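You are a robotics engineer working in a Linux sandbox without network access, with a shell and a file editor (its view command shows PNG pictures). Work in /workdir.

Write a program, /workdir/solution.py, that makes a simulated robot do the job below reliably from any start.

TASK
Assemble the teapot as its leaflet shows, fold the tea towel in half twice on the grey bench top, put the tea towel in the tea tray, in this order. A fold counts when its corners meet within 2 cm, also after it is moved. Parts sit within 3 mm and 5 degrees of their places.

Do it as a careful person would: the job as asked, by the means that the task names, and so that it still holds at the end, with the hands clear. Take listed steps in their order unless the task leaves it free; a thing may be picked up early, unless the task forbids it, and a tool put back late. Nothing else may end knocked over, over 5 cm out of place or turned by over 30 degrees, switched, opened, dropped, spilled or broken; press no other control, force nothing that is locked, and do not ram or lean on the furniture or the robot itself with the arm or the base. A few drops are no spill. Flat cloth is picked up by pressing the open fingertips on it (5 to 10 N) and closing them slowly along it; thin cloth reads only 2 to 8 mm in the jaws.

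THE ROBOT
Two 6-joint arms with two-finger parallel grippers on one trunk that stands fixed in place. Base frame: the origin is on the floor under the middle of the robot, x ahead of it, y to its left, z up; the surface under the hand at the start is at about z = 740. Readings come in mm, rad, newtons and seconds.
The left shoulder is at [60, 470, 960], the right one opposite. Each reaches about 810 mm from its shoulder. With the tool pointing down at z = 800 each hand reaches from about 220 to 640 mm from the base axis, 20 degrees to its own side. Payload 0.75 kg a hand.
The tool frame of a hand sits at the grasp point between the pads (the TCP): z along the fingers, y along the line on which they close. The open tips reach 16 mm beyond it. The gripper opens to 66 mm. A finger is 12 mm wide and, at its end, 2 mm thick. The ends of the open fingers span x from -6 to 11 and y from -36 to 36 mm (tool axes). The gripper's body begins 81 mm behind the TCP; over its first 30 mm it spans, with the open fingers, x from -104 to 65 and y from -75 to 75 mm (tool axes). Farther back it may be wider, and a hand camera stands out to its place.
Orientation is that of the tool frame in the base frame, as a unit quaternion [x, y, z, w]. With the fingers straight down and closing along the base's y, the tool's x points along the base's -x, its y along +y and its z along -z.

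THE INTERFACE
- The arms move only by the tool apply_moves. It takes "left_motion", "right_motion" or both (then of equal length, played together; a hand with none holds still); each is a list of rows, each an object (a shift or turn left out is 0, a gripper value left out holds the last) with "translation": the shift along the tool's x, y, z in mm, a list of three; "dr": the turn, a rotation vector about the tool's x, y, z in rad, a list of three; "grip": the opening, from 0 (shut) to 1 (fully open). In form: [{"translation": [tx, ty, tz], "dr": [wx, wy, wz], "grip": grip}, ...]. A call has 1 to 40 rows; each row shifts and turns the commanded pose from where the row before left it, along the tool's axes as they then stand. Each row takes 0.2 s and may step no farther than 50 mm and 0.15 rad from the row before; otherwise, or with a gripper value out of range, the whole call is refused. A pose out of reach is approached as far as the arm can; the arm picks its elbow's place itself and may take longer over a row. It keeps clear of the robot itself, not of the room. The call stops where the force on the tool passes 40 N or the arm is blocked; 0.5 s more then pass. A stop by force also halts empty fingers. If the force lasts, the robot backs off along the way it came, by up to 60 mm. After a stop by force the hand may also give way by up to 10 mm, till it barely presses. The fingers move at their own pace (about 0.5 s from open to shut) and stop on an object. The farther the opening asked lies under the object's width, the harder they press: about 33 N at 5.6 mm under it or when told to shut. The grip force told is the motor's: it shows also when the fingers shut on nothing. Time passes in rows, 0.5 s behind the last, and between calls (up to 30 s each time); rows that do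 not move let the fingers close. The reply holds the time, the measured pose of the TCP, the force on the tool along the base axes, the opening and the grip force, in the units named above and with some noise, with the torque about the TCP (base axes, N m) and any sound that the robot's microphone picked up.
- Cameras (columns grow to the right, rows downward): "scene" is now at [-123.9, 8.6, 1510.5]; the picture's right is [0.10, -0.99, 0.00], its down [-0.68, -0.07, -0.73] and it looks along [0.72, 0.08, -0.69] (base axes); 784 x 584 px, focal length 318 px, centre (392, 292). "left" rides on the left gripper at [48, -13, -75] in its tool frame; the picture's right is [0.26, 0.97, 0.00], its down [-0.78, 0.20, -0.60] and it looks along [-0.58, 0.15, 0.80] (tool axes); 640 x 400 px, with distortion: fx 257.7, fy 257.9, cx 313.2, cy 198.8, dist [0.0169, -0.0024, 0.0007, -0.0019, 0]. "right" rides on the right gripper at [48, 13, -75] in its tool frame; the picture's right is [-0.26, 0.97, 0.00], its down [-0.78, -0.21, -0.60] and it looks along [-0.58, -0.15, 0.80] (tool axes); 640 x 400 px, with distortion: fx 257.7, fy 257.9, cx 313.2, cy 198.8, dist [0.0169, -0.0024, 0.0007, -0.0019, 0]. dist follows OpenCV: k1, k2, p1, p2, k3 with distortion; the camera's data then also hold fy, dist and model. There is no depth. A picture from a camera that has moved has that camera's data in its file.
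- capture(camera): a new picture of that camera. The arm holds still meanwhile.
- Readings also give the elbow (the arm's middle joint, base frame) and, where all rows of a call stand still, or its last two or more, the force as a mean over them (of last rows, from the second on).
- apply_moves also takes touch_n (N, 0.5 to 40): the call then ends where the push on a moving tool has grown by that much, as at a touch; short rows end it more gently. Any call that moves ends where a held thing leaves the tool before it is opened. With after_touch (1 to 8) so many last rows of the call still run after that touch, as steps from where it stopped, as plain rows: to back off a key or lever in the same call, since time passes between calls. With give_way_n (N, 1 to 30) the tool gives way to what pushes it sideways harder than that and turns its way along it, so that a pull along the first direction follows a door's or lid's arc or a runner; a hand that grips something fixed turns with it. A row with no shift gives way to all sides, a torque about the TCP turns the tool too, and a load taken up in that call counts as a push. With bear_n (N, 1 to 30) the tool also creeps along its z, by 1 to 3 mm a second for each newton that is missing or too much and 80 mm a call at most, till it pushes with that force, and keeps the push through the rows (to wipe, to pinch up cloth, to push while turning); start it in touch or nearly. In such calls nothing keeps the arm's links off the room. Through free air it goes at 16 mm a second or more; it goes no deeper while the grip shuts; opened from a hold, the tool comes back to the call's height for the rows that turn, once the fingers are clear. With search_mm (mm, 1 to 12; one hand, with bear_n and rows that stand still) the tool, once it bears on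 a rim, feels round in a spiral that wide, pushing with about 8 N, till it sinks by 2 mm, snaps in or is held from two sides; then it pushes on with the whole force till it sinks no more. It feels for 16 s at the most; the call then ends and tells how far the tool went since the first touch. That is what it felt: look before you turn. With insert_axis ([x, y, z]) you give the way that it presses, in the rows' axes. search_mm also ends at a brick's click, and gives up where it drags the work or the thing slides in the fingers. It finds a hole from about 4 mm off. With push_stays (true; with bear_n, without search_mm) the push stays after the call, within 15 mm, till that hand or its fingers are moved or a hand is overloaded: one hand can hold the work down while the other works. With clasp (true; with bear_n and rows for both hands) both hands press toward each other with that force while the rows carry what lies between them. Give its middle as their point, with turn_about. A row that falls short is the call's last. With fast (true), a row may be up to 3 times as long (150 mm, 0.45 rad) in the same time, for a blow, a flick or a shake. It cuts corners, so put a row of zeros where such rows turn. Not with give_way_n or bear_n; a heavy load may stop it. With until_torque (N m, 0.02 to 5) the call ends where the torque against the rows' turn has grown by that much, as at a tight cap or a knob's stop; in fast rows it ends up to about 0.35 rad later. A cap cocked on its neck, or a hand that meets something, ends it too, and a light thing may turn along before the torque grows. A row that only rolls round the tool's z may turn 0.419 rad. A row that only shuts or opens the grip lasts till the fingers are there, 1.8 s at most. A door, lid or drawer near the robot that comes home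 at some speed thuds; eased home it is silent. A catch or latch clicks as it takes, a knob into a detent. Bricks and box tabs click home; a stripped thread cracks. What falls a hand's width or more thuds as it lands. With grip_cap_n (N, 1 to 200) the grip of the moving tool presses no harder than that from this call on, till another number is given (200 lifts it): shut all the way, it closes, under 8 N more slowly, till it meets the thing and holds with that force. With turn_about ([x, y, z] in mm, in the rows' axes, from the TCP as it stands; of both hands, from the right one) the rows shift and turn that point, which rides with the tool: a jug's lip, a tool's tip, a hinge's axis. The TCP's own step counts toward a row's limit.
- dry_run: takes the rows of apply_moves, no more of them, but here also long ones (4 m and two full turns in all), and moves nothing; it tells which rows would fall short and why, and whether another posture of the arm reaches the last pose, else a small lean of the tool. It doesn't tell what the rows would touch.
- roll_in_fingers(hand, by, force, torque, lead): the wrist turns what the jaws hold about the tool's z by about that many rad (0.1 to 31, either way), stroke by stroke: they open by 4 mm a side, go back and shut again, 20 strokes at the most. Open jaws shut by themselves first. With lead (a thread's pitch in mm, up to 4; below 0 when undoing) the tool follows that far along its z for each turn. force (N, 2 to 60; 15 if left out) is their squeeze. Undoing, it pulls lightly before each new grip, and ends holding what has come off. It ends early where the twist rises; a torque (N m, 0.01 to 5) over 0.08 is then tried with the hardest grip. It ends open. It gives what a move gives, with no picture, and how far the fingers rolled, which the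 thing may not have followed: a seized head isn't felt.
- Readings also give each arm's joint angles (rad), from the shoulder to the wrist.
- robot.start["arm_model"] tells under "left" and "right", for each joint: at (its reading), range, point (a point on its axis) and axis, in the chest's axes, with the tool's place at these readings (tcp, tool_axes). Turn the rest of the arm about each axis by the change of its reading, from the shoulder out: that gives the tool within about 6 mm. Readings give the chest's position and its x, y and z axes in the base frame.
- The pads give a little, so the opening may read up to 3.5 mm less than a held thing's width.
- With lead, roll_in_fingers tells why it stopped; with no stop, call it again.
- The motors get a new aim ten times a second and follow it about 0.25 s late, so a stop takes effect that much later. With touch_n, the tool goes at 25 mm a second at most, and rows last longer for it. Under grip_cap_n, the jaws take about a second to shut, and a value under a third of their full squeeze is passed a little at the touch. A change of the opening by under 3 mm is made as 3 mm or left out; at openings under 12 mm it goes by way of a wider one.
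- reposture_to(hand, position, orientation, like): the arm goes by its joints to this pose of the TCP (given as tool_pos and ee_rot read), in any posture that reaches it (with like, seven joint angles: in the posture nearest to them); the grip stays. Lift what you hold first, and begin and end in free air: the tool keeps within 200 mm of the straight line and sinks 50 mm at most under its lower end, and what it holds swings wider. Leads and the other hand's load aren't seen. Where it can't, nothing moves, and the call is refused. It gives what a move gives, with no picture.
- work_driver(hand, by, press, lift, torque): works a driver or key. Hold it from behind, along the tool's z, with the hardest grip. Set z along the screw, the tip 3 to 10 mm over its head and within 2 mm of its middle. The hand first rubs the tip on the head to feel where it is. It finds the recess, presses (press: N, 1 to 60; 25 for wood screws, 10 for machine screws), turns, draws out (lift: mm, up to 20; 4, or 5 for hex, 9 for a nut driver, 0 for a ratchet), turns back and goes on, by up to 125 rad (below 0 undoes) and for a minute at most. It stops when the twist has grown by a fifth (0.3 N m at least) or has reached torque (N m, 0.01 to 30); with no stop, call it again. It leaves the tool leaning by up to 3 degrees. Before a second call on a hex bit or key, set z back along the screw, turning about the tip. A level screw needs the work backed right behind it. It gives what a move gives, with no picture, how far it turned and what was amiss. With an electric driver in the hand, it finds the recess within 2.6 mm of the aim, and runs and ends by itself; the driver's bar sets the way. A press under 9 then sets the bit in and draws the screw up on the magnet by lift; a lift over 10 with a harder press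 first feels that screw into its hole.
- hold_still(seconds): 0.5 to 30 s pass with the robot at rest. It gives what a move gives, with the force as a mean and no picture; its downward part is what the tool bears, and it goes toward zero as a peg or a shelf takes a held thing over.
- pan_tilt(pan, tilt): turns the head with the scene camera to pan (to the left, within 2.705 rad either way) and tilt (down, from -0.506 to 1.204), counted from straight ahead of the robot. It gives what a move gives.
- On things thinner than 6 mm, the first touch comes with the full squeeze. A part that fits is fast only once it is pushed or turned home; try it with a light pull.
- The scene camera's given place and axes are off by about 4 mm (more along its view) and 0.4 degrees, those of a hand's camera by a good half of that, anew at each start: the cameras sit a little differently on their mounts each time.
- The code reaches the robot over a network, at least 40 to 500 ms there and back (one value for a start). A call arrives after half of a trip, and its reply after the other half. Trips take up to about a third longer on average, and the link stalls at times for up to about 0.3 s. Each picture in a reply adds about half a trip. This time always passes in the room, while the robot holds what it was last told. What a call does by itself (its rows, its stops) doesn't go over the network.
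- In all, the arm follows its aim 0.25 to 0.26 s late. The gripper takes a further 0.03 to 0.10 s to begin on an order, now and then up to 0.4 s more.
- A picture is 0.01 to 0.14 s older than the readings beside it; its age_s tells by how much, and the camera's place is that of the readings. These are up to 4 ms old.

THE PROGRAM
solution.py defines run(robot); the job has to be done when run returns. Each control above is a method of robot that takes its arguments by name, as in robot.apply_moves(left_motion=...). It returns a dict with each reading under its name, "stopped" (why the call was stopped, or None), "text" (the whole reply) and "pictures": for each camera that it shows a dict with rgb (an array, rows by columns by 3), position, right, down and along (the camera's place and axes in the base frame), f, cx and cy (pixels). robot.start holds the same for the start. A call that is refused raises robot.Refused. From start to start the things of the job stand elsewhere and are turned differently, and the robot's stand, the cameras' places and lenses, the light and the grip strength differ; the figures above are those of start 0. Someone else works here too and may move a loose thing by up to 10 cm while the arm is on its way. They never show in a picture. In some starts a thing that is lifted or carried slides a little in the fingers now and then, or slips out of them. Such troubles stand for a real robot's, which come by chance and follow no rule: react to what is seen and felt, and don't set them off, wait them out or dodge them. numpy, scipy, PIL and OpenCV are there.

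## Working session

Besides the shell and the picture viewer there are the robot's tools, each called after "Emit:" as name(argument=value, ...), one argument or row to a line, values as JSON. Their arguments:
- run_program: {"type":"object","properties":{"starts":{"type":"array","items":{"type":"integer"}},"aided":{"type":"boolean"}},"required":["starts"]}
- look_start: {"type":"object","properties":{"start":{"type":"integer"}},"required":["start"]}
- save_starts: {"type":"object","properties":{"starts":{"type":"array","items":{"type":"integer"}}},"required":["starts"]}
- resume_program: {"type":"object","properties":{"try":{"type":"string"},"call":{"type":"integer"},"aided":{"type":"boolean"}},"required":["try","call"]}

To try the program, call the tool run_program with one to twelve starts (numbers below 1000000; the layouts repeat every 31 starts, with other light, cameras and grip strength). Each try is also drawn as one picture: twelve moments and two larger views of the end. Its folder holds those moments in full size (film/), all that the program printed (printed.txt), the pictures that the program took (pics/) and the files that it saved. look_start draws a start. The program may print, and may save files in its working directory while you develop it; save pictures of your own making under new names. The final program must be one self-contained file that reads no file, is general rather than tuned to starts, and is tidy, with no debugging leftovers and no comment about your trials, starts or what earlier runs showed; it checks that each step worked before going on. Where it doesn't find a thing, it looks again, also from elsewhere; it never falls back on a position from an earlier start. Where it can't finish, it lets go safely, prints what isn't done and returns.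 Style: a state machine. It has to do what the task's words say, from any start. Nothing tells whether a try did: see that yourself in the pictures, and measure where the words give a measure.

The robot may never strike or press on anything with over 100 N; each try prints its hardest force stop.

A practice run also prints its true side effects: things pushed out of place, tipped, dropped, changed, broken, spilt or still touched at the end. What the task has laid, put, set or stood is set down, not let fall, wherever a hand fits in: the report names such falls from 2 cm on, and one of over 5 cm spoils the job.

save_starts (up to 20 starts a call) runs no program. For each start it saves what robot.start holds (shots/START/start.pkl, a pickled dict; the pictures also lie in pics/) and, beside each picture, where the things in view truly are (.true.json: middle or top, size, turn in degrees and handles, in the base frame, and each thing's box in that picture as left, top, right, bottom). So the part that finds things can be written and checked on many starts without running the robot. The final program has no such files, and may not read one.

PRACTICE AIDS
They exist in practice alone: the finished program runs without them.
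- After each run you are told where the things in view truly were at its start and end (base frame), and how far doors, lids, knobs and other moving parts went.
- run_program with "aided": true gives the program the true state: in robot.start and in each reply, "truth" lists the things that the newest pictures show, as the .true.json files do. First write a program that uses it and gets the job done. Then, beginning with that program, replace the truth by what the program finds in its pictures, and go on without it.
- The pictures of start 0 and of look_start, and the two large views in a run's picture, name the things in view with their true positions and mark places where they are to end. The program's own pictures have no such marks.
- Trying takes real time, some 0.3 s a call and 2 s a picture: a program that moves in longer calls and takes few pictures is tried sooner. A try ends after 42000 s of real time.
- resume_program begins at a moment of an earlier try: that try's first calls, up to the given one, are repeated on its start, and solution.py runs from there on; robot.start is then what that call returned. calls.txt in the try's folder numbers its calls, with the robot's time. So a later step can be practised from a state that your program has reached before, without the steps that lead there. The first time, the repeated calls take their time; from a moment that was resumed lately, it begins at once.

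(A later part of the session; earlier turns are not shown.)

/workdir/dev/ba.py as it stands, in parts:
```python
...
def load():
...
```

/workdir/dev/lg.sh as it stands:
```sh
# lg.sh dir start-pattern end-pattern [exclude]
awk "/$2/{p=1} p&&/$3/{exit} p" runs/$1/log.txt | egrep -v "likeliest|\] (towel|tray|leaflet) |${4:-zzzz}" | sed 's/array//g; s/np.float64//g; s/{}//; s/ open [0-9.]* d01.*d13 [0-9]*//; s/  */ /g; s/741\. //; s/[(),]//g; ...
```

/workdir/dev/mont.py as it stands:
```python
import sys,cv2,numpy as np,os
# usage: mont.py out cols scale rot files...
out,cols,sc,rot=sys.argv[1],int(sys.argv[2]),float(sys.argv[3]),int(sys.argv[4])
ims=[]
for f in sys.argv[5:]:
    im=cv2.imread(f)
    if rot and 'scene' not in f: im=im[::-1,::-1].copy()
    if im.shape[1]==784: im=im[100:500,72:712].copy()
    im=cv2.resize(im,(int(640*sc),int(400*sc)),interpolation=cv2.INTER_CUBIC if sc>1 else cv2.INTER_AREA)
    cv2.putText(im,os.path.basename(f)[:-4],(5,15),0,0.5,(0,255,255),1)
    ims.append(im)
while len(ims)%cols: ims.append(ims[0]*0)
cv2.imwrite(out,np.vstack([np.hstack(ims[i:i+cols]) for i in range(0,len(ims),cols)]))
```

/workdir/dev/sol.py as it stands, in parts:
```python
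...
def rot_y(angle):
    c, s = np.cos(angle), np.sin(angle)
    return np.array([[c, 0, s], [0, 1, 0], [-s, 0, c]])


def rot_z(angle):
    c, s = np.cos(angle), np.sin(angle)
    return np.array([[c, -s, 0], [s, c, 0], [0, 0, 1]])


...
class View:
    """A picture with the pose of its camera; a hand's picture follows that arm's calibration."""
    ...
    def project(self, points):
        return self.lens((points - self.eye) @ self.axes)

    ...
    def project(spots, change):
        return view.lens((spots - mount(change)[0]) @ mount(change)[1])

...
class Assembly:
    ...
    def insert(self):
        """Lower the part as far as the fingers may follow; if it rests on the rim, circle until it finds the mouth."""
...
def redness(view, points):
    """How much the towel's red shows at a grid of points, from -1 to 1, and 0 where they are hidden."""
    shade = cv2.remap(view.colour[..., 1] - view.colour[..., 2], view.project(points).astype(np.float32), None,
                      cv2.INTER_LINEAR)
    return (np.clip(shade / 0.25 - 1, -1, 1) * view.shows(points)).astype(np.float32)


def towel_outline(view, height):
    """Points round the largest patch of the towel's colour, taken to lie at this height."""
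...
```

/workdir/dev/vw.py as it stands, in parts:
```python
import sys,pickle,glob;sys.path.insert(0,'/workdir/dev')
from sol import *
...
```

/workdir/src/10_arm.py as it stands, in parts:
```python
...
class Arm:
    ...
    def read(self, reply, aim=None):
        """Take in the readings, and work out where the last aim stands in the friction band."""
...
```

```bash
cd /workdir && cat src/30_parts.py | sed -n 1,80p; cat src/50_bench.py
```

```text
# ---------------------------------------------------------------- the teapot's parts

class Part:
    """A round part, given by its section (radius, height) and recognised by outline and colour.

    creases: corners of the section that show as lines even where they are no silhouette.
    patches: circles (radius, height) on it, each with its colour against the bench.
    """

    def __init__(self, name, section, creases, patches):
        self.name, self.creases, self.patches = name, creases, patches
        self.section = np.array(section, float)
        self.radius, self.height = self.section.max(0)
        solid = np.zeros((420, 280), np.uint8)
        cv2.fillPoly(solid, [np.rint((self.section + [0, 2]) * 4).astype(np.int32)], 1)
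        self.solid = cv2.erode(solid, np.ones((3, 3))) > 0

    def hides(self, points, eye):
        """Which of the points the part hides from the eye, all in its own frame."""
        rays = unit(eye - points)
        first = np.maximum(((UP * self.height / 2 - points) * rays).sum(1) - 70, 1.2)
        spots = points[:, None] + rays[:, None] * (first[:, None] + np.arange(140))[..., None]
        return self.solid[np.clip(spots[..., 2] * 4 + 8.5, 0, 419).astype(int),
                          np.minimum(length(spots[..., :2]) * 4 + 0.5, 279).astype(int)].any(1)

    def outline(self, eye, step):
        """Points on the lines that show from the eye, and points just ahead of them on those lines."""
        far = length(eye[:2]) + 1e-6
        sides = np.roll(self.section, -1, 0) - self.section
        found = []
        for index, (r, z) in enumerate(self.section):
            (dr0, dz0), (dr, dz) = sides[index - 1], sides[index]
            if r == 0:
                continue
            angles = np.linspace(-np.pi, np.pi, int(2 * np.pi * r / step) + 4, endpoint=False)
            below, above = [b * (far * np.cos(angles) - r) > a * (eye[2] - z) for a, b in ((dr0, dz0), (dr, dz))]
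            shown = (below != above) & (dr0 * dz > dz0 * dr) | below & above & (index in self.creases)
            found += [[(r, z, angle), (r, z, angle + 0.01)] for angle in angles[shown]]
            cosine = (r + dr / dz * (eye[2] - z)) / far if dz > 0 else 1
            count = int(np.hypot(dr, dz) / step + 0.5) if abs(cosine) < 0.95 else 0
            found += [[(r + dr * t, z + dz * t, sign * np.arccos(cosine)) for t in ((k + 0.5) / count, (k + 0.6) / count)]
                      for k in range(count) for sign in (1, -1)]
        r, z, angle = np.array(found).T
        points, ahead = np.stack([r * np.cos(angle + bearing(eye)), r * np.sin(angle + bearing(eye)), z], -1)
        shown = ~self.hides(points, eye)
        return points[shown], ahead[shown]

    def swatches(self, eye):
        """Visible points on the patches, and their colours."""
        circle = np.array([direction(angle) for angle in np.arange(12) * 30 * DEG])
        points = np.concatenate([r * circle + z * UP for r, z, _ in self.patches])
        colours = np.repeat([colour for _, _, colour in self.patches], len(circle), axis=0)
        shown = ~self.hides(points, eye)
        return points[shown], colours[shown]


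BLACK, STEEL, WHITE = (-0.87, 0.02, 0.0), (-0.35, 0.0, -0.01), (0.38, 0.02, 0.04)
GREEN, CREAM = (-0.83, -0.22, 0.19), (0.19, 0.07, 0.26)
BASE = Part("warmer base",
            [(0, 0), (59.9, 0), (59.9, 4.5), (58.4, 6), (45, 6), (45, 11.5), (43.5, 13), (41, 13), (41, 6), (28, 6),
             (28, 11), (26, 11), (24.6, 9.5), (24.6, 6), (0, 6)],
            [6, 7, 10, 11], [(55, 6, BLACK), (34, 6, BLACK)])
DISH = Part("candle dish", [(0, 0), (23.9, 0), (23.9, 13), (21.1, 13), (19.6, 11.5), (19.6, 4), (0, 4)],
            [2, 4, 5], [(22.5, 13, GREEN), (12, 4, GREEN)])
TEALIGHT = Part("tealight", [(0, 0), (19, 0), (18.5, 16), (0, 16)], [2], [(11, 16, WHITE)])
RING = Part("warmer ring", [(45.6, 1.5), (47, 0), (48.9, 0), (48.9, 45), (47.1, 45), (45.6, 43.5)],
            [3, 5], [(49, 22, STEEL), (45.5, 30, STEEL)])
TEAPOT = Part("teapot",
              [(0, 0), (45, 0), (45, 6), (51.4, 6), (60.3, 22.9), (61.4, 39.5), (60.8, 50.6), (53.2, 67.5),
               (40, 75.4), (28.9, 80.2), (28.9, 92), (25.9, 92), (25.9, 78.2), (50, 50), (40, 10), (0, 10)],
              [9], [(47, 71.5, CREAM), (57, 60, CREAM)])
STRAINER = Part("strainer",
                [(0, 0), (24.4, 0), (24.4, 55.7), (29, 55.7), (29, 66), (28, 67), (22.4, 67), (21, 65.5), (21, 3),
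                 (0, 3)],
                [4, 7], [(24.4, 25, STEEL), (21, 50, BLACK), (29, 61, STEEL)])
LID = Part("lid",
           [(0, 0), (19, 0), (19, 8), (29.8, 8), (29.8, 10), (25.7, 14), (8.7, 14), (8.7, 28.6), (5.4, 32), (0, 32)],
           [6], [(20, 14, CREAM), (4, 32, GREEN)])
PARTS = [BASE, DISH, TEALIGHT, RING, TEAPOT, STRAINER, LID]
UPRIGHT = np.eye(3)
# ---------------------------------------------------------------- what stands on the bench

RED, WOOD = (-0.21, 0.77, 0.09), (-0.31, 0.34, 0.33)
TOWEL_SIZE = np.array([282.0, 402.0])
CLOTH = 1.0
TRAY_FLOOR = BENCH + 6
SQUARE = np.array([[-1, -1, 1], [1, -1, 1], [1, 1, 1], [-1, 1, 1]])
TOWEL_SHAPE = SQUARE * [*TOWEL_SIZE / 2, 2]
TRAY_SHAPE = SQUARE * [132, 101, 14]
LEAFLET_SHAPE = np.array([[0, -210, 0], [125, -210, 265], [125, 210, 265], [0, 210, 0]])
# The teapot's handle and spout: distance from its axis toward the handle, and height.
HANDLE = np.array([(68, 68), (80, 70), (93, 62), (95, 45), (90, 30), (75, 24)])
SPOUT = np.array([(-73, 32), (-81, 50), (-88, 68), (-95, 81)])
# Boxes round the hand, each from its lowest to its highest corner; for a finger, y counts outward from its pad.
FINGER_BOXES = np.array([[(-7, 0, 0), (12, 9, 16)], [(-14, 0, -20), (17, 18, 0)], [(-23, 0, -45), (22, 35, -20)],
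                         [(-30, 0, -81), (22, 40, -45)]])
BODY_BOXES = np.array([[(-27, -75, -105), (24, 75, -81)], [(-104, -26, -135), (-30, 26, -95)],
                       [(24, -28, -95), (65, 28, -70)], [(-38, -38, -225), (38, 38, -105)]])
FOREARM_RADIUS = 45
DECK = np.mgrid[172:173, -700:701:25, BENCH:870:30].reshape(3, -1).T
# Nearer than this line the robot's deck hides the bench from the scene camera.
SIGHT_LINE = np.mgrid[232:233, -700:701:20, BENCH:BENCH + 1].reshape(3, -1).T


def likeness(view, colour):
    return np.exp(-(((view.colour - colour) / [0.6, 0.22, 0.16]) ** 2).sum(2))


def along_sides(corners, count):
    shares = ((np.arange(count) + 0.5) / count)[:, None, None]
    return (corners + (np.roll(corners, -1, 0) - corners) * shares).reshape(-1, 3)


def inset(corners, point):
    """How far a point lies inside a convex outline whose corners run anticlockwise."""
    inward = np.cross(UP, unit(np.roll(corners, -1, 0) - corners))
    return ((point - corners) * inward).sum(1).min()


def fit_rectangle(view, image, shape, nearest, most_turned):
    """Where on the bench the shape has the image high inside and low outside: corners and contrast."""
    rim = along_sides(shape, 10)
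    inward = np.tile(unit(np.roll(shape, 1, 0) - shape), (10, 1))
    trials = np.mgrid[nearest:830:30, -720:721:30, -most_turned:most_turned + 1:10].reshape(3, -1).T
    for margin in (30, 12, 6, 4):
        turns = np.array([rot_z(yaw * DEG).T for yaw in trials[:, 2]])
        places = (trials * [1, 1, 0] + BENCH * UP)[:, None]
        inner, outer = [view.sample(image, view.project(places + (rim + inward * side) @ turns))
                        for side in (margin, -margin)]
        contrast = (inner - outer).mean(1)
        best = contrast.argmax()
        trials = trials[best] + np.mgrid[-4:5, -4:5, -4:5].reshape(3, -1).T * [1, 1, 0.3] * margin / 4
    return places[best] + shape @ turns[best], contrast[best]


def handle_bearing(view, foot):
    angles = np.arange(0, 360, 2) * DEG
    match = 0
    for line, colour in ((HANDLE, GREEN), (SPOUT, CREAM)):
        points = np.array([foot + line[:, :1] * direction(angle) + line[:, 1:] * UP for angle in angles])
        beside = ~TEAPOT.hides(points.reshape(-1, 3) - foot + 150 * unit(points.reshape(-1, 3) - view.eye),
                               view.eye - foot).reshape(len(angles), -1)
        match += ((view.sample(likeness(view, colour), view.project(points)) - 0.3) * beside).sum(1)
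    return angles[(match + np.roll(match, 1) + np.roll(match, -1)).argmax()]


def surface(part, handle=0.0):
    """Points all over a part, in its own frame."""
    circle = np.array([direction(angle) for angle in np.arange(0, 360, 20) * DEG])
    points = [r * circle + z * UP for r, z in part.section[:part.section[:, 1].argmax() + 1]] + [[part.height * UP]]
    if part is TEAPOT:
        points += [[(r + 7 * np.sign(r)) * direction(handle) + (z + 7) * UP for r, z in (*HANDLE, *SPOUT)]]
    return np.concatenate(points)


class Bench:
    """Where things were last seen, and how much room they leave."""

    def __init__(self):
        self.feet = {}
        self.handle = 0.0
        self.towel = self.tray = self.leaflet = None

    @property
    def poses(self):
        return {part: (foot, UPRIGHT) for part, foot in self.feet.items()}

    def read_flat_things(self, view):
        paper = np.clip(view.colour[..., 0] / 0.25, 0, 1)
        cloth = cv2.morphologyEx(likeness(view, RED), cv2.MORPH_CLOSE, np.ones((15, 15)))
        for name, *sought in (("towel", cloth, TOWEL_SHAPE, 250, 85),
                              ("tray", likeness(view, WOOD), TRAY_SHAPE, 250, 85),
                              ("leaflet", paper, LEAFLET_SHAPE, 550, 25)):
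            corners, contrast = fit_rectangle(view, *sought)
            dbg(name, corners.mean(0), bearing(corners[3] - corners[0]) / DEG, contrast)  #DBG
            if contrast > 0.2:
                setattr(self, name, corners)

    def on_top(self, point):
        """The point put on the bench, the flat towel or the tray's floor, whichever is there."""
        return at_height(point, TRAY_FLOOR if inset(self.tray, point) > 0 else BENCH + CLOTH * (inset(self.towel, point) > 0))

    def open_spots(self, clearance, *without):
        """Points among the things, on the bare bench or well inside the flat towel, so far from each of them."""
        near = cKDTree(self.obstacles(*without)[:, :2])
        taken = np.array([*self.tray, *self.leaflet, *self.feet.values()])[:, 1]
        grid = np.mgrid[290:620:30, taken.min():taken.max():30, BENCH:BENCH + 1].reshape(3, -1).T
        return [self.on_top(spot) for spot in grid
                if abs(inset(self.towel, spot)) > 45 and inset(self.tray, spot) < 0
                and near.query(spot[:2])[0] > clearance]

    def footprints(self):
        """Points round everything that the towel has to keep away from."""
        circle = np.array([direction(angle) for angle in np.arange(0, 360, 10) * DEG])
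        return np.concatenate([SIGHT_LINE, along_sides(self.tray, 15), self.tray, along_sides(self.leaflet, 20),
                               self.leaflet, self.feet[BASE] + (BASE.radius + 2) * circle])

    def obstacles(self, *without):
        low, high = self.leaflet[[0, 3]], self.leaflet[[1, 2]]
        points = [DECK, along_sides(self.tray, 12) + 4 * UP]
        points += [along_sides(low + (high - low) * share, 15)[::2] for share in np.linspace(0, 1, 12)]
        points += [along_sides(self.leaflet, 15)]
        points += [foot + surface(part, self.handle) for part, foot in self.feet.items() if part not in without]
        return np.concatenate(points)


def hand_boxes(opening):
    return np.sort(np.concatenate([*on_fingers(FINGER_BOXES, opening), BODY_BOXES]), axis=1)


def hand_points(pose, opening):
    """Points all over the hand."""
    shares = np.mgrid[0:1:5j, 0:1:7j, 0:1:4j].reshape(3, -1).T
    return pose[0] + np.concatenate([low + (high - low) * shares for low, high in hand_boxes(opening)]) @ pose[1].T


def room(arm, pose, opening, obstacles):
    """The least distance from the hand and forearm to the obstacles."""
    points = (obstacles - pose[0]) @ pose[1]
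    gaps = [length(points - np.clip(points, low, high)).min() for low, high in hand_boxes(opening)]
    elbow, wrist = arm.chain(arm.inverse(pose))[:2]
    shares = np.clip((obstacles - elbow) @ (wrist - elbow) / FOREARM ** 2, 0, 1)
    return min(*gaps, length(obstacles - elbow - shares[:, None] * (wrist - elbow)).min() - FOREARM_RADIUS)


def tool_axes(heading, lean, slant=0.0):
    """The fingers point down, leaning toward the heading and slanting to its right, and close across it."""
    return rot_z(heading) @ rot_y(-lean) @ TOOL_DOWN @ rot([slant, 0, 0])


def route(arm, goal, obstacles, load=None, step=30.0):
    """A path to the goal that rises only as far as needed. load: points of a held thing, in the tool frame."""
    near = cKDTree(obstacles)

    def free(pose):
        return (room(arm, pose, arm.opening, obstacles) > 18
                and (load is None or near.query(pose[0] + load @ pose[1].T)[0].min() > 15))

    line = [arm.pose] + arm.line(goal, step)
    lifts = np.array([next((lift for lift in range(0, 300, 15) if free(raised(pose, lift))), 300) for pose in line])
    lifts = np.minimum(np.maximum.accumulate(lifts), np.maximum.accumulate(lifts[::-1])[::-1])
    lifts = np.max([lifts, np.append(lifts[1:], 0), np.append(0, lifts[:-1])], axis=0)
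    path = line[:1]
    for pose in [*map(raised, line, lifts), goal]:
        if length(pose[0] - path[-1][0]) > 0 or pose[1] is not path[-1][1]:
            path += arm.line(pose, 1.4 * step, path[-1])
    return path[1:]
```

```bash
cd /workdir && python dev/mont.py /tmp/m.png 3 0.8 0 runs/057_start47/s433_scene_see.png runs/057_start47/s445_right_pinched.png runs/057_start47/s447_scene_towing.png runs/057_start47/s448_right_towing.png runs/057_start47/s450_right_towed.png runs/057_start47/s456_scene_see.png; W=260 sh dev/lg.sh 057_start47 "STATE put_in_tray" "zzzz" | head -20; grep "tray \[" runs/057_start47/log.txt | tail -1
```

```text
433 STATE put_in_tray
437 corner -1 1 0.93 [ 301 -209 ] moved [-7.6 -2.8] 0.00 true-seen []
439 close 99 obst 7.04 []
442 pressed [[1.5 0.5 0.3] [ 0.7 -0.7 7.8]]
444 shut [4.2] TRUE [[387 -4 742] [386 -11 741] [389 -8 745] [392 -5 743]] top 760 sides [196 139 157 143] 
445 pinched TRUE [[387 -4 742] [386 -11 741] [389 -8 745] [392 -5 743]] top 760 sides [196 139 157 143] [[ 311  -190 742] 4.2]
448 towing TRUE [[357 -206 741] [359 -211 741] [360 -213 747] [361 -208 742]] top 793 sides [186 137 160 141] [[ 314 -392 775] 4.2]
450 towed TRUE [[290 -249 764] [296 -251 760] [293 -252 765] [292 -247 767]] top 774 sides [192 137 173 129] [[ 391 -423 753] 4.2]
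452 STATE look_at_towel
456 see TRUE [[288 -249 764] [294 -251 760] [291 -251 766] [290 -247 767]] top 768 sides [193 136 195 135] []
456 around teapot 0.71 [520 301 785 ] TRUE [524 303 831] z [785 877] tilt 0
456 SEE [ 336 -347 ] 155 [148 242] 0.79
456 FAILED the tea towel does not lie smooth
456 STATE let_go_of_towel
458 STATE look_at_towel
462 see TRUE [[288 -249 764] [294 -251 760] [291 -251 766] [290 -247 767]] top 768 sides [193 136 195 135] []
462 around teapot 0.71 [520 301 785 ] TRUE [524 303 831] z [785 877] tilt 0
462 SEE [ 336 -346] 155 [148 243] 0.79
462 FAILED the tea towel does not lie smooth
462 STATE let_go_of_towel
[485 1058] tray [ 329.5 -351.   754. ] 81.85 0.41
```

View /tmp/m.png

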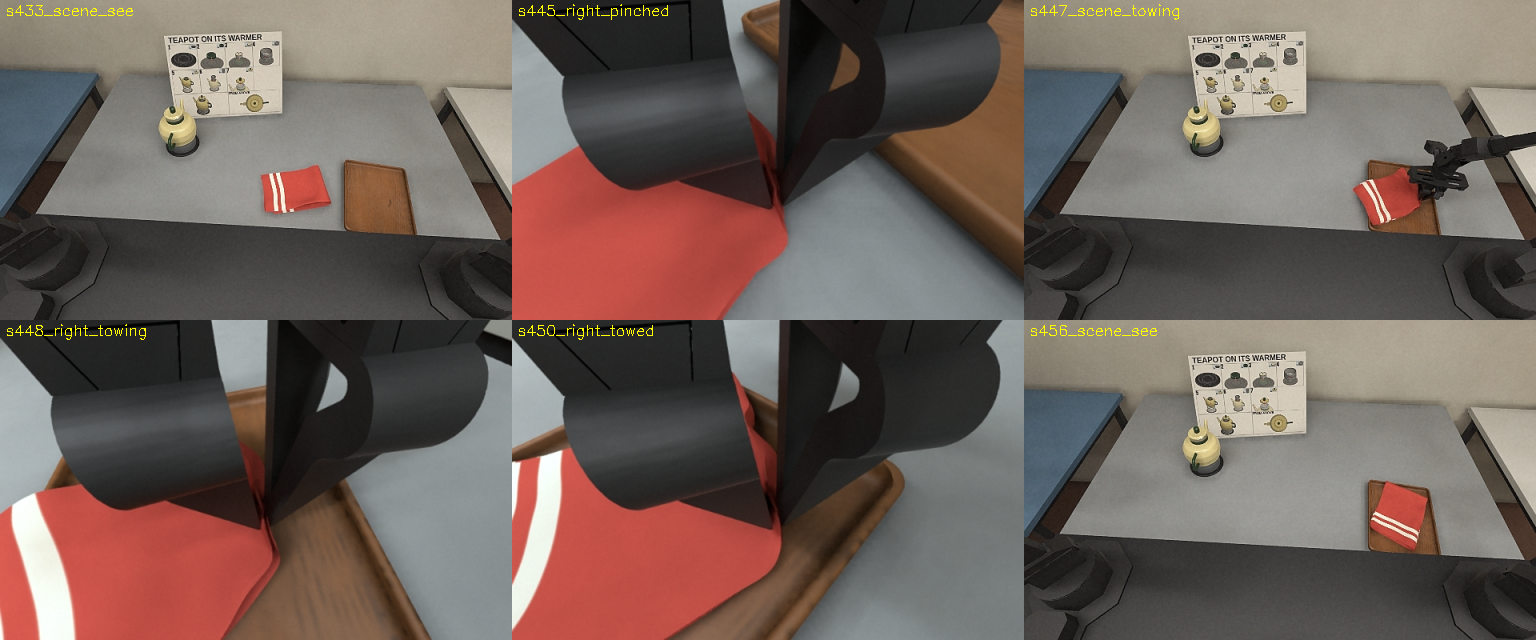

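```bash
cd /workdir && cat src/20_view.py; cat build.py; cat dev/rep.py; python - <<'E'
import cv2
im=cv2.imread('runs/057_start47/s456_scene_see.png')
cv2.imwrite('/tmp/m.png',cv2.resize(im[270:420,470:640],None,fx=6,fy=6,interpolation=cv2.INTER_CUBIC))
E
```

```text
# ---------------------------------------------------------------- pictures

# A finger's edges as the hand camera sees them, and its hull; y counts outward from its pad.
FINGER_EDGES = np.array([[[7.3, 0.0, 15.6], [1.3, -0.1, 15.5]],
                         [[-1.8, 0.2, 12.5], [-22.26, 5.91, -43.5]],
                         [[9.44, 2.83, 13.5], [15.83, 16.83, -18.5]]])
FINGER_HULLS = [np.array([[9.3, 0, 15.6], [-0.7, 0, 15.6], [9.3, 2.5, 15.6], [-28, 7, -58], [19, 24, -35],
                          [5, 34, -62]]),
                np.array([[19, 8, -31], [21, 23, -33], [17, 34, -35], [8, 44, -46], [-25, 60, -66], [-25, 20, -66]])]


def on_fingers(points, opening):
    """Points of one finger, placed on both in the tool frame."""
    return [(points + [0, opening / 2, 0]) * [1, sign, 1] for sign in (1, -1)]


class View:
    """A picture with the pose of its camera; a hand's picture follows that arm's calibration."""

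    def __init__(self, picture, arm=None, joints=None):
        self.rgb = picture["rgb"]
        self.focal = np.array([picture["f"], picture.get("fy", picture["f"])])
        self.centre = np.array([picture["cx"], picture["cy"]])
        self.distortion = np.array(picture.get("dist", np.zeros(5)), float)
        self.arm = arm
        hidden = np.pad(np.zeros(np.subtract(self.rgb.shape[:2], 2), np.uint8), 1, constant_values=1)
        if arm:
            self.joints = arm.joints if joints is None else joints
            self.follow_arm()
            for hull in FINGER_HULLS:
                for points in on_fingers(hull, arm.opening):
                    pixels = self.lens((points - arm.mount[0]) @ arm.mount[1]).astype(np.int32)
                    cv2.fillConvexPoly(hidden, cv2.convexHull(pixels), 1)
        else:
            axes = np.column_stack([picture[key] for key in ("right", "down", "along")])
            self.given = np.array(picture["position"], float), rot(rotvec(axes))
            self.correct(np.zeros(6))
        self.clear = cv2.dilate(hidden, np.ones((9, 9))) == 0
        self.smooth = cv2.GaussianBlur(self.rgb.astype(np.float32) + 25, (0, 0), 0.7)
        self.tone = np.log(self.smooth)
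        slope = cv2.Sobel(self.tone, -1, 1, 0) + 1j * cv2.Sobel(self.tone, -1, 0, 1)
        # The direction across the edges at each pixel, as a complex number with its angle doubled.
        self.grain = (slope ** 2).sum(2) / ((abs(slope) ** 2).sum(2) + 0.05)
        # Lightness, red over green and green over blue, each against the bare bench.
        self.colour = (self.tone - self.bench_tone()) @ np.float32([[1 / 3, 1, 0], [1 / 3, -1, 1], [1 / 3, 0, -1]])

    def follow_arm(self):
        point, axes = self.tool = self.arm.forward(self.joints + self.arm.offset)
        self.eye, self.axes = point + axes @ self.arm.mount[0], axes @ self.arm.mount[1]

    def correct(self, error):
        """Shift and turn the scene camera from its given pose, along its own axes."""
        point, axes = self.given
        self.error, self.eye, self.axes = error, point + axes @ error[:3], axes @ rot(error[3:])

    def lens(self, points):
        """Pixels of points given in the camera's frame."""
        k1, k2, p1, p2, _ = self.distortion
        x, y = np.moveaxis(points[..., :2] / np.maximum(points[..., 2:], 1), -1, 0)
        r2 = np.minimum(x * x + y * y, 4)
        gain = 1 + k1 * r2 + k2 * r2 * r2 + np.clip(2 * p1 * y + 2 * p2 * x, -0.1, 0.1)
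        return np.stack([x * gain + p2 * r2, y * gain + p1 * r2], -1) * self.focal + self.centre

    def project(self, points):
        return self.lens((points - self.eye) @ self.axes)

    def cast(self, pixel, z):
        """The point at height z that a pixel shows."""
        ideal = cv2.undistortPoints(((pixel - self.centre) / self.focal).reshape(1, 1, 2), np.eye(3), self.distortion)
        ray = self.axes @ np.append(ideal, 1)
        return self.eye + ray * (z - self.eye[2]) / min(ray[2], -0.05)

    def sample(self, image, pixels):
        x, y = np.moveaxis(np.rint(pixels).astype(int), -1, 0)
        return image[np.clip(y, 0, image.shape[0] - 1), np.clip(x, 0, image.shape[1] - 1)]

    def shows(self, points):
        return self.sample(self.clear, self.project(points))

    def bench_tone(self):
        pixels = self.project(np.mgrid[260:880:10, -480:560:10, BENCH:BENCH + 1].reshape(3, -1).T)
        tones = self.sample(self.tone, pixels[self.sample(self.clear, pixels)])
        grey = tones[abs(tones[:, 0] - tones[:, 1] - 0.05) < 0.2]
        return np.median(grey if len(grey) > 20 else self.tone[self.clear], axis=0)

    def nearest_edges(self, pixels, normals, reach):
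        """How far along each normal the likeliest edge lies, and its weight from 0 to 1."""
        steps = np.arange(-reach - 1, reach + 1.01, 0.5)
        shades = 0
        for side in (-1, 0, 1):
            spots = (pixels + side * normals[:, ::-1] * [1, -1])[:, None] + normals[:, None] * steps[:, None]
            shades += cv2.remap(self.smooth, spots.astype(np.float32), None, cv2.INTER_CUBIC,
                                borderMode=cv2.BORDER_REPLICATE)
        slope = length((shades[:, 2:] - shades[:, :-2]) / shades.mean(1, keepdims=True))
        before, peak, after, steps = slope[:, :-2], slope[:, 1:-1], slope[:, 2:], steps[2:-2]
        merit = np.sqrt(peak) * ((peak >= before) & (peak > after)) * np.exp(-(steps / reach) ** 2)
        best = np.arange(len(pixels)), merit.argmax(1)
        fine = 0.25 * (after - before)[best] / ((2 * peak - before - after)[best] + 1e-9)
        return steps[best[1]] + np.clip(fine, -0.5, 0.5), np.minimum(peak[best] / 0.1, 1) * (merit[best] > 0)


def normals_of(pixels, ahead):
    return unit((ahead - pixels)[:, ::-1] * [1, -1])


def calibrate_mount(arm, pictures):
    """Find where the camera sits on the hand from the fingers, which stay put in all its pictures."""
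    view = View({**pictures[0], "rgb": np.mean([picture["rgb"] for picture in pictures], axis=0)}, arm)
    start, end = np.concatenate(on_fingers(FINGER_EDGES, arm.opening)).transpose(1, 0, 2)
    shares = np.linspace(0, 1, 14)[:, None, None]
    points, ahead = [(start + (end - start) * t).reshape(-1, 3) for t in (shares, shares + 0.01)]
    place, axes = arm.mount

    def mount(change):
        return place + 2 * change[:3], rot(0.25 * DEG * change[3:]) @ axes

    def project(spots, change):
        return view.lens((spots - mount(change)[0]) @ mount(change)[1])

    change = np.zeros(6)
    for reach in (22, 10, 4, 2):
        pixels = project(points, change)
        normals = normals_of(pixels, project(ahead, change))
        gaps, weights = view.nearest_edges(pixels, normals, reach)
        weights *= ((pixels > 3) & (pixels < np.array(view.rgb.shape[1::-1]) - 4)).all(1)
        change = least_squares(
            lambda c: np.append((((project(points, c) - pixels) * normals).sum(1) - gaps) * weights, 0.3 * c),
            change, loss="soft_l1", f_scale=0.15 * reach).x
    dbg("mount", arm.side, change, np.median(abs(gaps)))  #DBG
    arm.mount = mount(change)
import sys,glob
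# build.py final | dev [main file]
mode=sys.argv[1];out=[]
files=sorted(glob.glob('src/*.py'))
for f in files:
    s=open(f).read()
    if mode=='final': s=''.join(l for l in s.splitlines(True) if '#DBG' not in l)
    out.append(s.rstrip('\n')+'\n')
    if mode!='final' and f.endswith('00_head.py'): out.append(open('dev/dbg.py').read())
if len(sys.argv)>3:
    import pickle,base64
    out.append('STATES=%r\n'%base64.b64encode(pickle.dumps([pickle.load(open(f,'rb')) for f in sys.argv[3:]])))
if len(sys.argv)>2: out.append(open(sys.argv[2]).read())
open('dev/sol.py' if mode=='lib' else 'solution.py','w').write('\n\n'.join(out))
def rep(f,*pairs):
    f='/workdir/'+(f if '/' in f else __import__('glob').glob(f'/workdir/src/{f}*')[0][9:]);s=open(f).read()
    for a,b in zip(pairs[::2],pairs[1::2]):
        if '...' in a and a not in s:
            x,y=a.split('...');assert s.count(x)==1,(x,s.count(x));i=s.index(x);j=s.index(y,i+len(x)) if y else len(s);s=s[:i]+b+s[j:]
        else:
            assert s.count(a)==1,(a,s.count(a));s=s.replace(a,b)
    open(f,'w').write(s)
```

View /tmp/m.png

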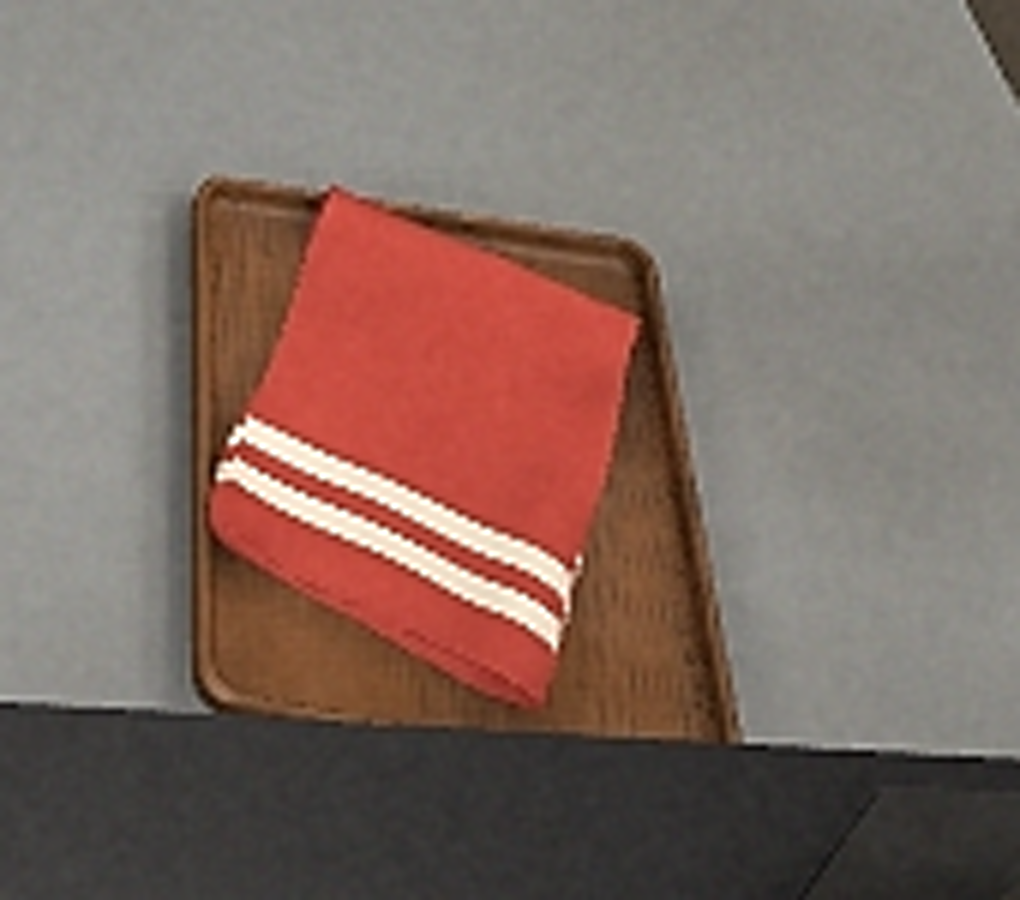

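```bash
cd /workdir && python build.py lib && head -30 dev/plan_t.py && python - <<'E'
import sys,pickle,json,glob
sys.path.insert(0,'dev')
from sol import *
import sol
from PIL import Image
s=pickle.load(open('runs/057_start47/state456.pkl','rb'))
print(s.keys(), s['scene'])
print(glob.glob('runs/057_start47/pics/*')[:3])
import os
print(os.listdir('shots')[:40])
E
```

```text
from benches import *
ims=[];B=load()
for s,b in enumerate(B):
    if b.leaflet is None or b.leaflet[0,0]<550: b.leaflet=np.array([740,b.feet[BASE][1]-130,740])+LEAFLET_SHAPE
    b.handle=np.pi
    class W: pass
    w=W();w.left,w.right=w.arms=Arm('left'),Arm('right');w.bench=b
    c=b.towel;flat=Cloth(at_height(c.mean(0),741),bearing(c[0]+c[1]-c[2]-c[3]),FLAT);out=[]
    sol.dbg=lambda *a:out.append(' '.join(f'{x:.0f}' if isinstance(x,float) else str(x[:2].round()) if isinstance(x,np.ndarray) else str(x) for x in a))
    im=pic(s,b);t=time.time()
    def show(c,col): cv2.polylines(im,[px([c.corner(*k) for k in SQUARE[:,:2]])],1,col)
    try:
        f=FirstFold(w);fp=b.footprints()[len(SIGHT_LINE):]
        if flat.clearance(fp)<10:
            goal=max((flat.shifted([x,y]) for x in range(-40,41,10) for y in range(-50,51,5)),key=lambda c:min(c.clearance(fp),22)-length(c.middle-flat.middle)/10);flat=f.strokes(flat,goal)[1]
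        g={a:f.grasp(a,flat) for a in w.arms};out.append(str([(round(201-abs((tips_of(p)-flat.middle)@flat.along)),round(np.arcsin(-p[1][2,0])/DEG)) for p in g.values()])+f' {flat.clearance(fp):.0f}')
        s0=f.place(flat,g);show(s0,(0,200,200))
        st,pk=SecondFold(w).places();show(st,(255,0,0));show(pk,(0,0,0));f.strokes(s0,st)
        tp=Tow(w).place();show(tp,(0,200,0));f.strokes(pk,tp)
    except StepFailed as e: out.append(str(e).upper())
    print(s,*out,f'{time.time()-t:.1f}s');ims.append(im)
sheet(ims,'/tmp/p.png')
dict_keys(['arms', 'scene', 'feet', 'rest', 'state', 'built', 'towel', 'goal', 'to_do', 't']) [ 0.5  1.3 -1.6 -0.   0.  -0. ]
[]
['3', '39', '23', '33', '8', '5', '17', '35', '26', '27', '21', '9', '2', '11', '25', '13', '6', '14', '19', '29', '30', '24', '36', '7', '0', '31', '22', '20', '10', '18', '15', '32', '37', '12', '16', '4', '38', '1', '28', '34']
```

```bash
cd /workdir && cat > dev/scv.py <<'E'
import sys,pickle,glob
sys.path.insert(0,'/workdir/dev')
from sol import *
import sol
from PIL import Image
def scene_view(png,start,err=None,pan=0.05,tilt=0.88):
    S=pickle.load(open(f'/workdir/shots/{start%31}/start.pkl','rb'));p=dict(S['pictures']['scene']);p0,t0=S['head pan, tilt']
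    A=np.column_stack([p[k] for k in('right','down','along')]);R=rot_z(pan)@rot_y(tilt-t0)@rot_z(-p0);A=R@A
    p.update(right=A[:,0],down=A[:,1],along=A[:,2],rgb=np.array(Image.open(png)))
    return View(p)
E
python - <<'E'
import sys;sys.path.insert(0,'/workdir/dev')
from scv import *
v=scene_view('/workdir/runs/057_start47/s456_scene_see.png',47)
grid = np.mgrid[200:900:2, -680:680:2, 750:750.5][..., 0].transpose(1, 2, 0)
r=redness(v,grid)
im=cv2.remap(v.rgb,v.project(grid).astype(np.float32),None,cv2.INTER_LINEAR)[:,:,::-1]
o=np.hstack([im[:160,80:260][::-1,::-1],np.repeat(((r[:160,80:260][::-1,::-1]+1)*127).astype(np.uint8)[...,None],3,2)])
cv2.imwrite('/tmp/m.png',cv2.resize(o,None,fx=3,fy=3,interpolation=cv2.INTER_NEAREST))
print(cv2.minAreaRect(towel_outline(v,750)[:,:2].astype(np.float32)))
E
```

```text
((331.4000244140625, -402.20001220703125), (167.2578887939453, 269.22259521484375), 63.43495178222656)
```

View /tmp/m.png

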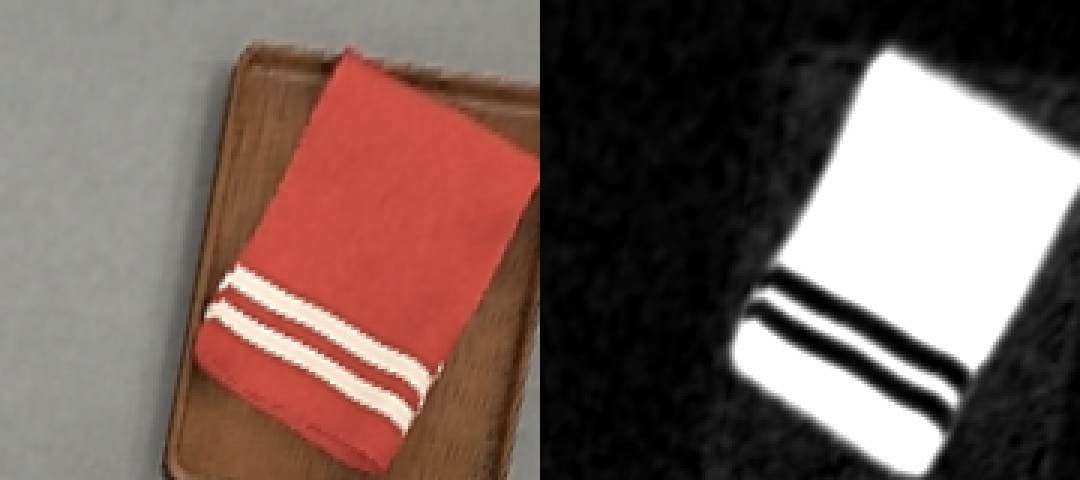

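```bash
cd /workdir && grep -h "SEE" runs/057_start47/log.txt | head -8; for s in 43 48 49 51 52 53 54 59 60; do echo $s $(grep -h "SEE" runs/057_start$s/log.txt | tail -3 | cut -d' ' -f4-); done; grep -E "^\[456 .*TRUE \[\[" runs/057_start47/log.txt
```

```text
[331 714] SEE [390.6 -23.1] 88.45 [409.5 287.5] 0.93
[360 780] SEE [389.9  -2.2] 103.66 [153.1 411.7] 0.89
[374 821] SEE [ 550.9 -111.4] 144.78 [147.9 406.3] 0.90
[418 915] SEE [420.4   4.1] 139.13 [150.5 212.9] 0.89
[433 959] SEE [352.8 -95.2] 103.39 [158.3 214.1] 0.87
[456 1008] SEE [ 336.5 -347. ] 155.32 [148.5 242.3] 0.79
[462 1017] SEE [ 336.2 -346.8] 155.32 [148.5 243.1] 0.79
[468 1028] SEE [ 336.2 -348.7] 155.12 [149.6 242.7] 0.79
43 [455.2 25.6] 143.13 [148.8 211.2] 0.88 [370.4 -22.4] 114.44 [154.9 206.9] 0.88 [ 384.4 -279.1] 177.27 [150.4 211.8] 0.91
48 [444.4 2.6] 142.59 [154.3 218.3] 0.85 [370.6 -30.4] 109.29 [162.1 207.7] 0.87 [ 394.7 -290.2] 1.68 [214.1 146.5] 0.92
49 [435. 1.2] 138.63 [149.7 221.8] 0.87 [369.6 -83.2] 105.95 [160.2 212.1] 0.85 [ 368. -355.2] 172.60 [148.8 216.5] 0.92
51 [426.3 0.5] 136.77 [168.2 212.4] 0.85 [356.9 -82.9] 113.84 [162.9 221.9] 0.88 [ 374.9 -359.3] 179.01 [167.9 224.7] 0.83
52 [377.8 24.4] 129.09 [157.6 221.7] 0.87 [ 387.2 -269.1] 16.21 [217.9 150.2] 0.91 [ 395.1 -244.6] 11.31 [217.7 150.6] 0.91
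53 [427.1 12.1] 137.63 [153.1 210.9] 0.88 [ 368.1 -143.6] 126.47 [151.7 214.8] 0.88 [ 410.4 -403.1] 5.19 [213.8 150.3] 0.92
54 [424.4 3. ] 139.18 [150.3 214. ] 0.88 [ 360.1 -137.9] 109.98 [159.1 214.1] 0.85 [ 362.9 -406.8] 178.94 [152.4 208.4] 0.94
59 [451. 34.1] 143.78 [146.4 217.5] 0.87 [374.8 46.2] 123.69 [158.1 216.9] 0.85 [ 340. -232.] 180.00 [156. 212.] 0.92
60 [ 351.8 -109. ] 100.62 [160.8 211.6] 0.86 [ 361.4 -369.6] 160.94 [150.4 215.4] 0.93 [ 349.8 -364.5] 172.12 [151.4 212.8] 0.94
[456 1008] see TRUE [[288, -249, 764], [294, -251, 760], [291, -251, 766], [290, -247, 767]] top 768.0 sides [193 136 195 135] open 0.27 d01 7 d23 4 d03 4 d12 7 d02 4 d13 9 {} []
```

```bash
cd /workdir && cat > dev/tw3.py <<'E'
import sys,re,glob,numpy as np
# tow: corners relative to the bottom one, in the packet's frame (along, across), frame from the diagonal
DI=np.arctan2(136,-196)
for d in sys.argv[1:]:
    L=open(d+'/log.txt').read().split('\n');on=False;out=[];last=None;ang=None
    for l in L:
        if 'STATE put_in_tray' in l: on=True;pre=last
        m=re.match(r'\[(\d+) \d+\] (see|pinched|lifted|towing|over|towed|loose) .*?TRUE (\[\[.*?\]\]) top (\S+)',l)
        if m:
            c=np.array(eval(m[3]),float);last=c
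            if on and np.linalg.norm(c[:,None]-c,axis=2).max()<70:
                t=[np.array(eval(x)) for x in re.findall(r'array\((\[.*?\])\)',l)]
                if t: v=t[-1]-c.mean(0);ang=np.arctan2(v[1],v[0])-DI
                if ang is None: continue
                R=np.array([[np.cos(ang),-np.sin(ang)],[np.sin(ang),np.cos(ang)]])
                f=lambda c:(c[:,:2]-c[1,:2])@R
                if not out: base=f(pre);out.append('pre'+str(base[[0,3,2]].round().astype(int).tolist()).replace(' ','')+' w%s'%re.findall(r'\), (\S+?)\)\]',l)[-1])
                out.append(m[2][:6]+str((f(c)-base)[[0,3,2]].round().astype(int).tolist()).replace(' ','')+('%.0f'%np.degrees(ang%(2*np.pi)) if t else ' =%.0f'%np.linalg.norm(c[:,None]-c,axis=2).max()))
                if m[2]=='see': on=False
    if out: print(d[5:],*out)
E
python dev/tw3.py runs/055* runs/056* runs/057*
```

```text
055_start31 pre[[5,-3],[-9,-11],[-15,-12]] w3.6 towing[[-1,1],[0,9],[-7,10]]114 towed[[-1,2],[1,10],[-8,13]]180 see[[-1,2],[2,9],[-7,13]] =27
055_start32 pre[[4,-5],[-2,-7],[-7,-5]] w3.8 towing[[-1,4],[1,10],[-4,7]]110 towed[[1,4],[0,12],[-4,11]]160 see[[0,5],[-1,13],[-5,11]] =17
055_start33 pre[[3,-5],[-7,-13],[-12,-14]] w4.1 towing[[0,2],[-3,9],[-2,8]]110 towed[[0,4],[-3,10],[-2,12]]172 see[[-1,3],[-3,10],[-1,11]] =16
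055_start38 pre[[7,-4],[-1,-5],[-10,0]] w4.2 towing[[-3,2],[-4,9],[-7,9]]127 towed[[-2,3],[-4,12],[-9,12]]187 see[[-2,4],[-3,12],[-7,12]] =26
055_start39 pre[[8,-2],[6,-7],[0,-6]] w3.2 towing[[-3,3],[-7,17],[-15,16]]121 towed[[-2,5],[-7,20],[-17,19]]178 see[[-1,5],[-6,19],[-15,19]] =25
055_start40 pre[[5,-4],[-3,-8],[-5,-8]] w4.3 towing[[-1,0],[-1,5],[-6,7]]112 towed[[-1,3],[-1,8],[-6,12]]169 see[[-1,3],[-1,8],[-6,11]] =16
055_start41 pre[[5,-5],[4,-3],[-64,15]] w3.4 towing[[-1,6],[-2,15],[52,-5]]125 towed[[-1,6],[-2,16],[50,-1]]178 see[[-1,6],[-2,16],[51,-2]] =21
055_start45 pre[[6,-3],[-4,-17],[-6,-15]] w3.6 towing[[-3,1],[-8,7],[-10,8]]111 towed[[-2,3],[-8,10],[-11,12]]174 see[[-1,3],[-7,10],[-9,11]] =20
056_start34 pre[[7,-4],[8,-8],[6,-7]] w3.9 pinche[[0,0],[0,4],[-4,8]]110 towing[[-3,4],[-5,9],[-9,9]]115 towed[[-2,5],[-3,11],[-9,14]]161 see[[-3,5],[-3,11],[-8,12]] =9
057_start43 pre[[6,-4],[0,-6],[-6,-6]] w5.5 pinche[[-1,0],[-1,3],[-4,5]]113 towing[[-3,1],[-6,10],[-12,11]]119 towed[[-2,2],[-3,11],[-11,14]]177 see[[-2,3],[-4,11],[-11,14]] =24
057_start47 pre[[6,-1],[4,-10],[4,-8]] w4.2 pinche[[1,-1],[1,3],[-2,5]]102 towing[[0,1],[-2,7],[-7,8]]111 towed[[0,2],[1,8],[-2,10]]154 see[[0,2],[1,8],[-2,9]] =9
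057_start48 pre[[7,-4],[11,-13],[9,-8]] w4.0 pinche[[0,0],[1,5],[-9,8]]110 towing[[-3,3],[-7,11],[-19,12]]121 towed[[-1,5],[-5,15],[-21,18]]181 see[[-2,5],[-6,15],[-21,17]] =19
057_start49 pre[[5,-5],[10,-12],[-60,3]] w2.8 towing[[-1,3],[-2,12],[45,-5]]116 towed[[-1,4],[-1,15],[44,-1]]172 see[[-1,4],[-1,15],[47,-2]] =21
057_start51 pre[[6,-3],[15,-32],[13,-27]] w4.2 pinche[[0,1],[-2,1],[-4,1]]111 towing[[-3,4],[-6,5],[-12,6]]118 towed[[-2,4],[-5,7],[-11,8]]178 see[[-2,4],[-5,7],[-10,8]] =28
057_start52 pre[[7,-5],[16,-13],[14,-12]] w3.0 pinche[[0,0],[2,4],[-5,5]]131 towing[[-4,5],[-5,11],[-9,11]]143 towed[[-4,6],[-2,11],[-11,13]]197 see[[-3,6],[-1,10],[-9,14]] =16
057_start53 pre[[7,-6],[-2,-17],[-4,-16]] w10.1 pinche[[-1,1],[1,3],[-1,3]]125 towing[[-3,0],[-2,3],[-1,3]]120 towed[[-2,3],[1,5],[2,6]]185 see[[-2,3],[1,5],[2,6]] =12
057_start54 pre[[7,-3],[4,-11],[2,-9]] w5.0 pinche[[-1,-1],[-1,7],[-3,9]]112 towing[[-3,4],[-6,15],[-11,15]]123 towed[[-3,4],[-4,15],[-10,18]]179 see[[-3,4],[-5,15],[-9,17]] =14
057_start59 pre[[13,0],[18,-4],[11,-5]] w3.3 pinche[[1,-1],[0,6],[-8,10]]122 towing[[-9,1],[-12,15],[-20,15]]132 towed[[-9,3],[-9,18],[-21,22]]180 see[[-9,3],[-9,18],[-21,21]] =20
057_start60 pre[[8,-2],[10,-4],[8,-2]] w3.6 pinche[[-1,0],[1,5],[-2,5]]101 towing[[-5,2],[-7,8],[-11,7]]109 towed[[-3,3],[-6,11],[-13,12]]161 see[[-3,3],[-4,10],[-12,12]] =13
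```

```bash
cd /workdir && python dev/mont.py /tmp/m.png 3 0.8 0 $(for s in 53 48 43; do ls runs/057_start$s/*right_pinched.png | tail -1; done) $(for s in 53 48 43; do ls runs/057_start$s/*right_towed.png | tail -1; done); for s in 53 48 43 54 59 60 47; do W=120 sh dev/lg.sh 057_start$s "STATE put_in_tray" "towing" | grep -E "corner|pressed|shut|pinched" | sed 's/TRUE.*\]\] top/top/'; done
```

```text
441 corner -1 1 0.92 [ 365 -267 ] moved [-6.4 -4.8] 0.00 true-seen []
448 pressed [[ 0.8 3.7 -0.4] [-5.6 -4.  13.2]]
450 shut [10.1] top 759 sides [198 136 166 129] 
451 pinched top 759 sides [198 136 166 129] [[ 368 -241 7
529 corner -1 1 0.92 [ 330 -152 ] moved [-8.1 -7.1] 0.00 true-seen []
534 pressed [[-0.  0.6 0.2] [-2.8 -3.1 12.2]]
536 shut [4.0] top 772 sides [192 139 167 131] 
537 pinched top 772 sides [192 139 167 131] [[ 337 -130 743] 
404 corner -1 1 0.91 [ 341 -142 ] moved [-7.7 -2.4] 0.00 true-seen []
410 pressed [[0.6 1.5 0.2] [-1.5 -1.4 8.1]]
412 shut [5.5] top 765 sides [198 138 156 138] 
413 pinched top 765 sides [198 138 156 138] [[ 346 -117 742] 
452 corner -1 1 0.93 [ 323 -255 ] moved [-6.6 -2.4] 0.00 true-seen []
457 pressed [[ 1.3 0.7 -0.4] [-2.3 -1.8 9.7]]
459 shut [5.0] top 765 sides [193 138 160 136] 
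460 pinched top 765 sides [193 138 160 136] [[ 331 -234 7
473 corner -1 1 0.94 [366 -81.9 ] moved [-6.1 -8.9] 0.00 true-seen []
476 pressed [[-0.1 0.1 -0.1] [-0.8 -0.6 8.3]]
478 shut [3.3] top 776 sides [193 137 160 140] 
479 pinched top 776 sides [193 137 160 140] [[367 -61.9 7
450 corner -1 1 0.93 [ 295 -222 ] moved [-7.3 -4.4] 0.00 true-seen []
455 pressed [[ 0.7 0.5 -1.1] [-0.2 -1.5 12.9]]
457 shut [3.6] top 764 sides [194 139 157 142] 
458 pinched top 764 sides [194 139 157 142] [[ 304 -201 7
437 corner -1 1 0.93 [ 301 -209 ] moved [-7.6 -2.8] 0.00 true-seen []
442 pressed [[1.5 0.5 0.3] [ 0.7 -0.7 7.8]]
444 shut [4.2] top 760 sides [196 139 157 143] 
445 pinched top 760 sides [196 139 157 143] [[ 311  -190 742
```

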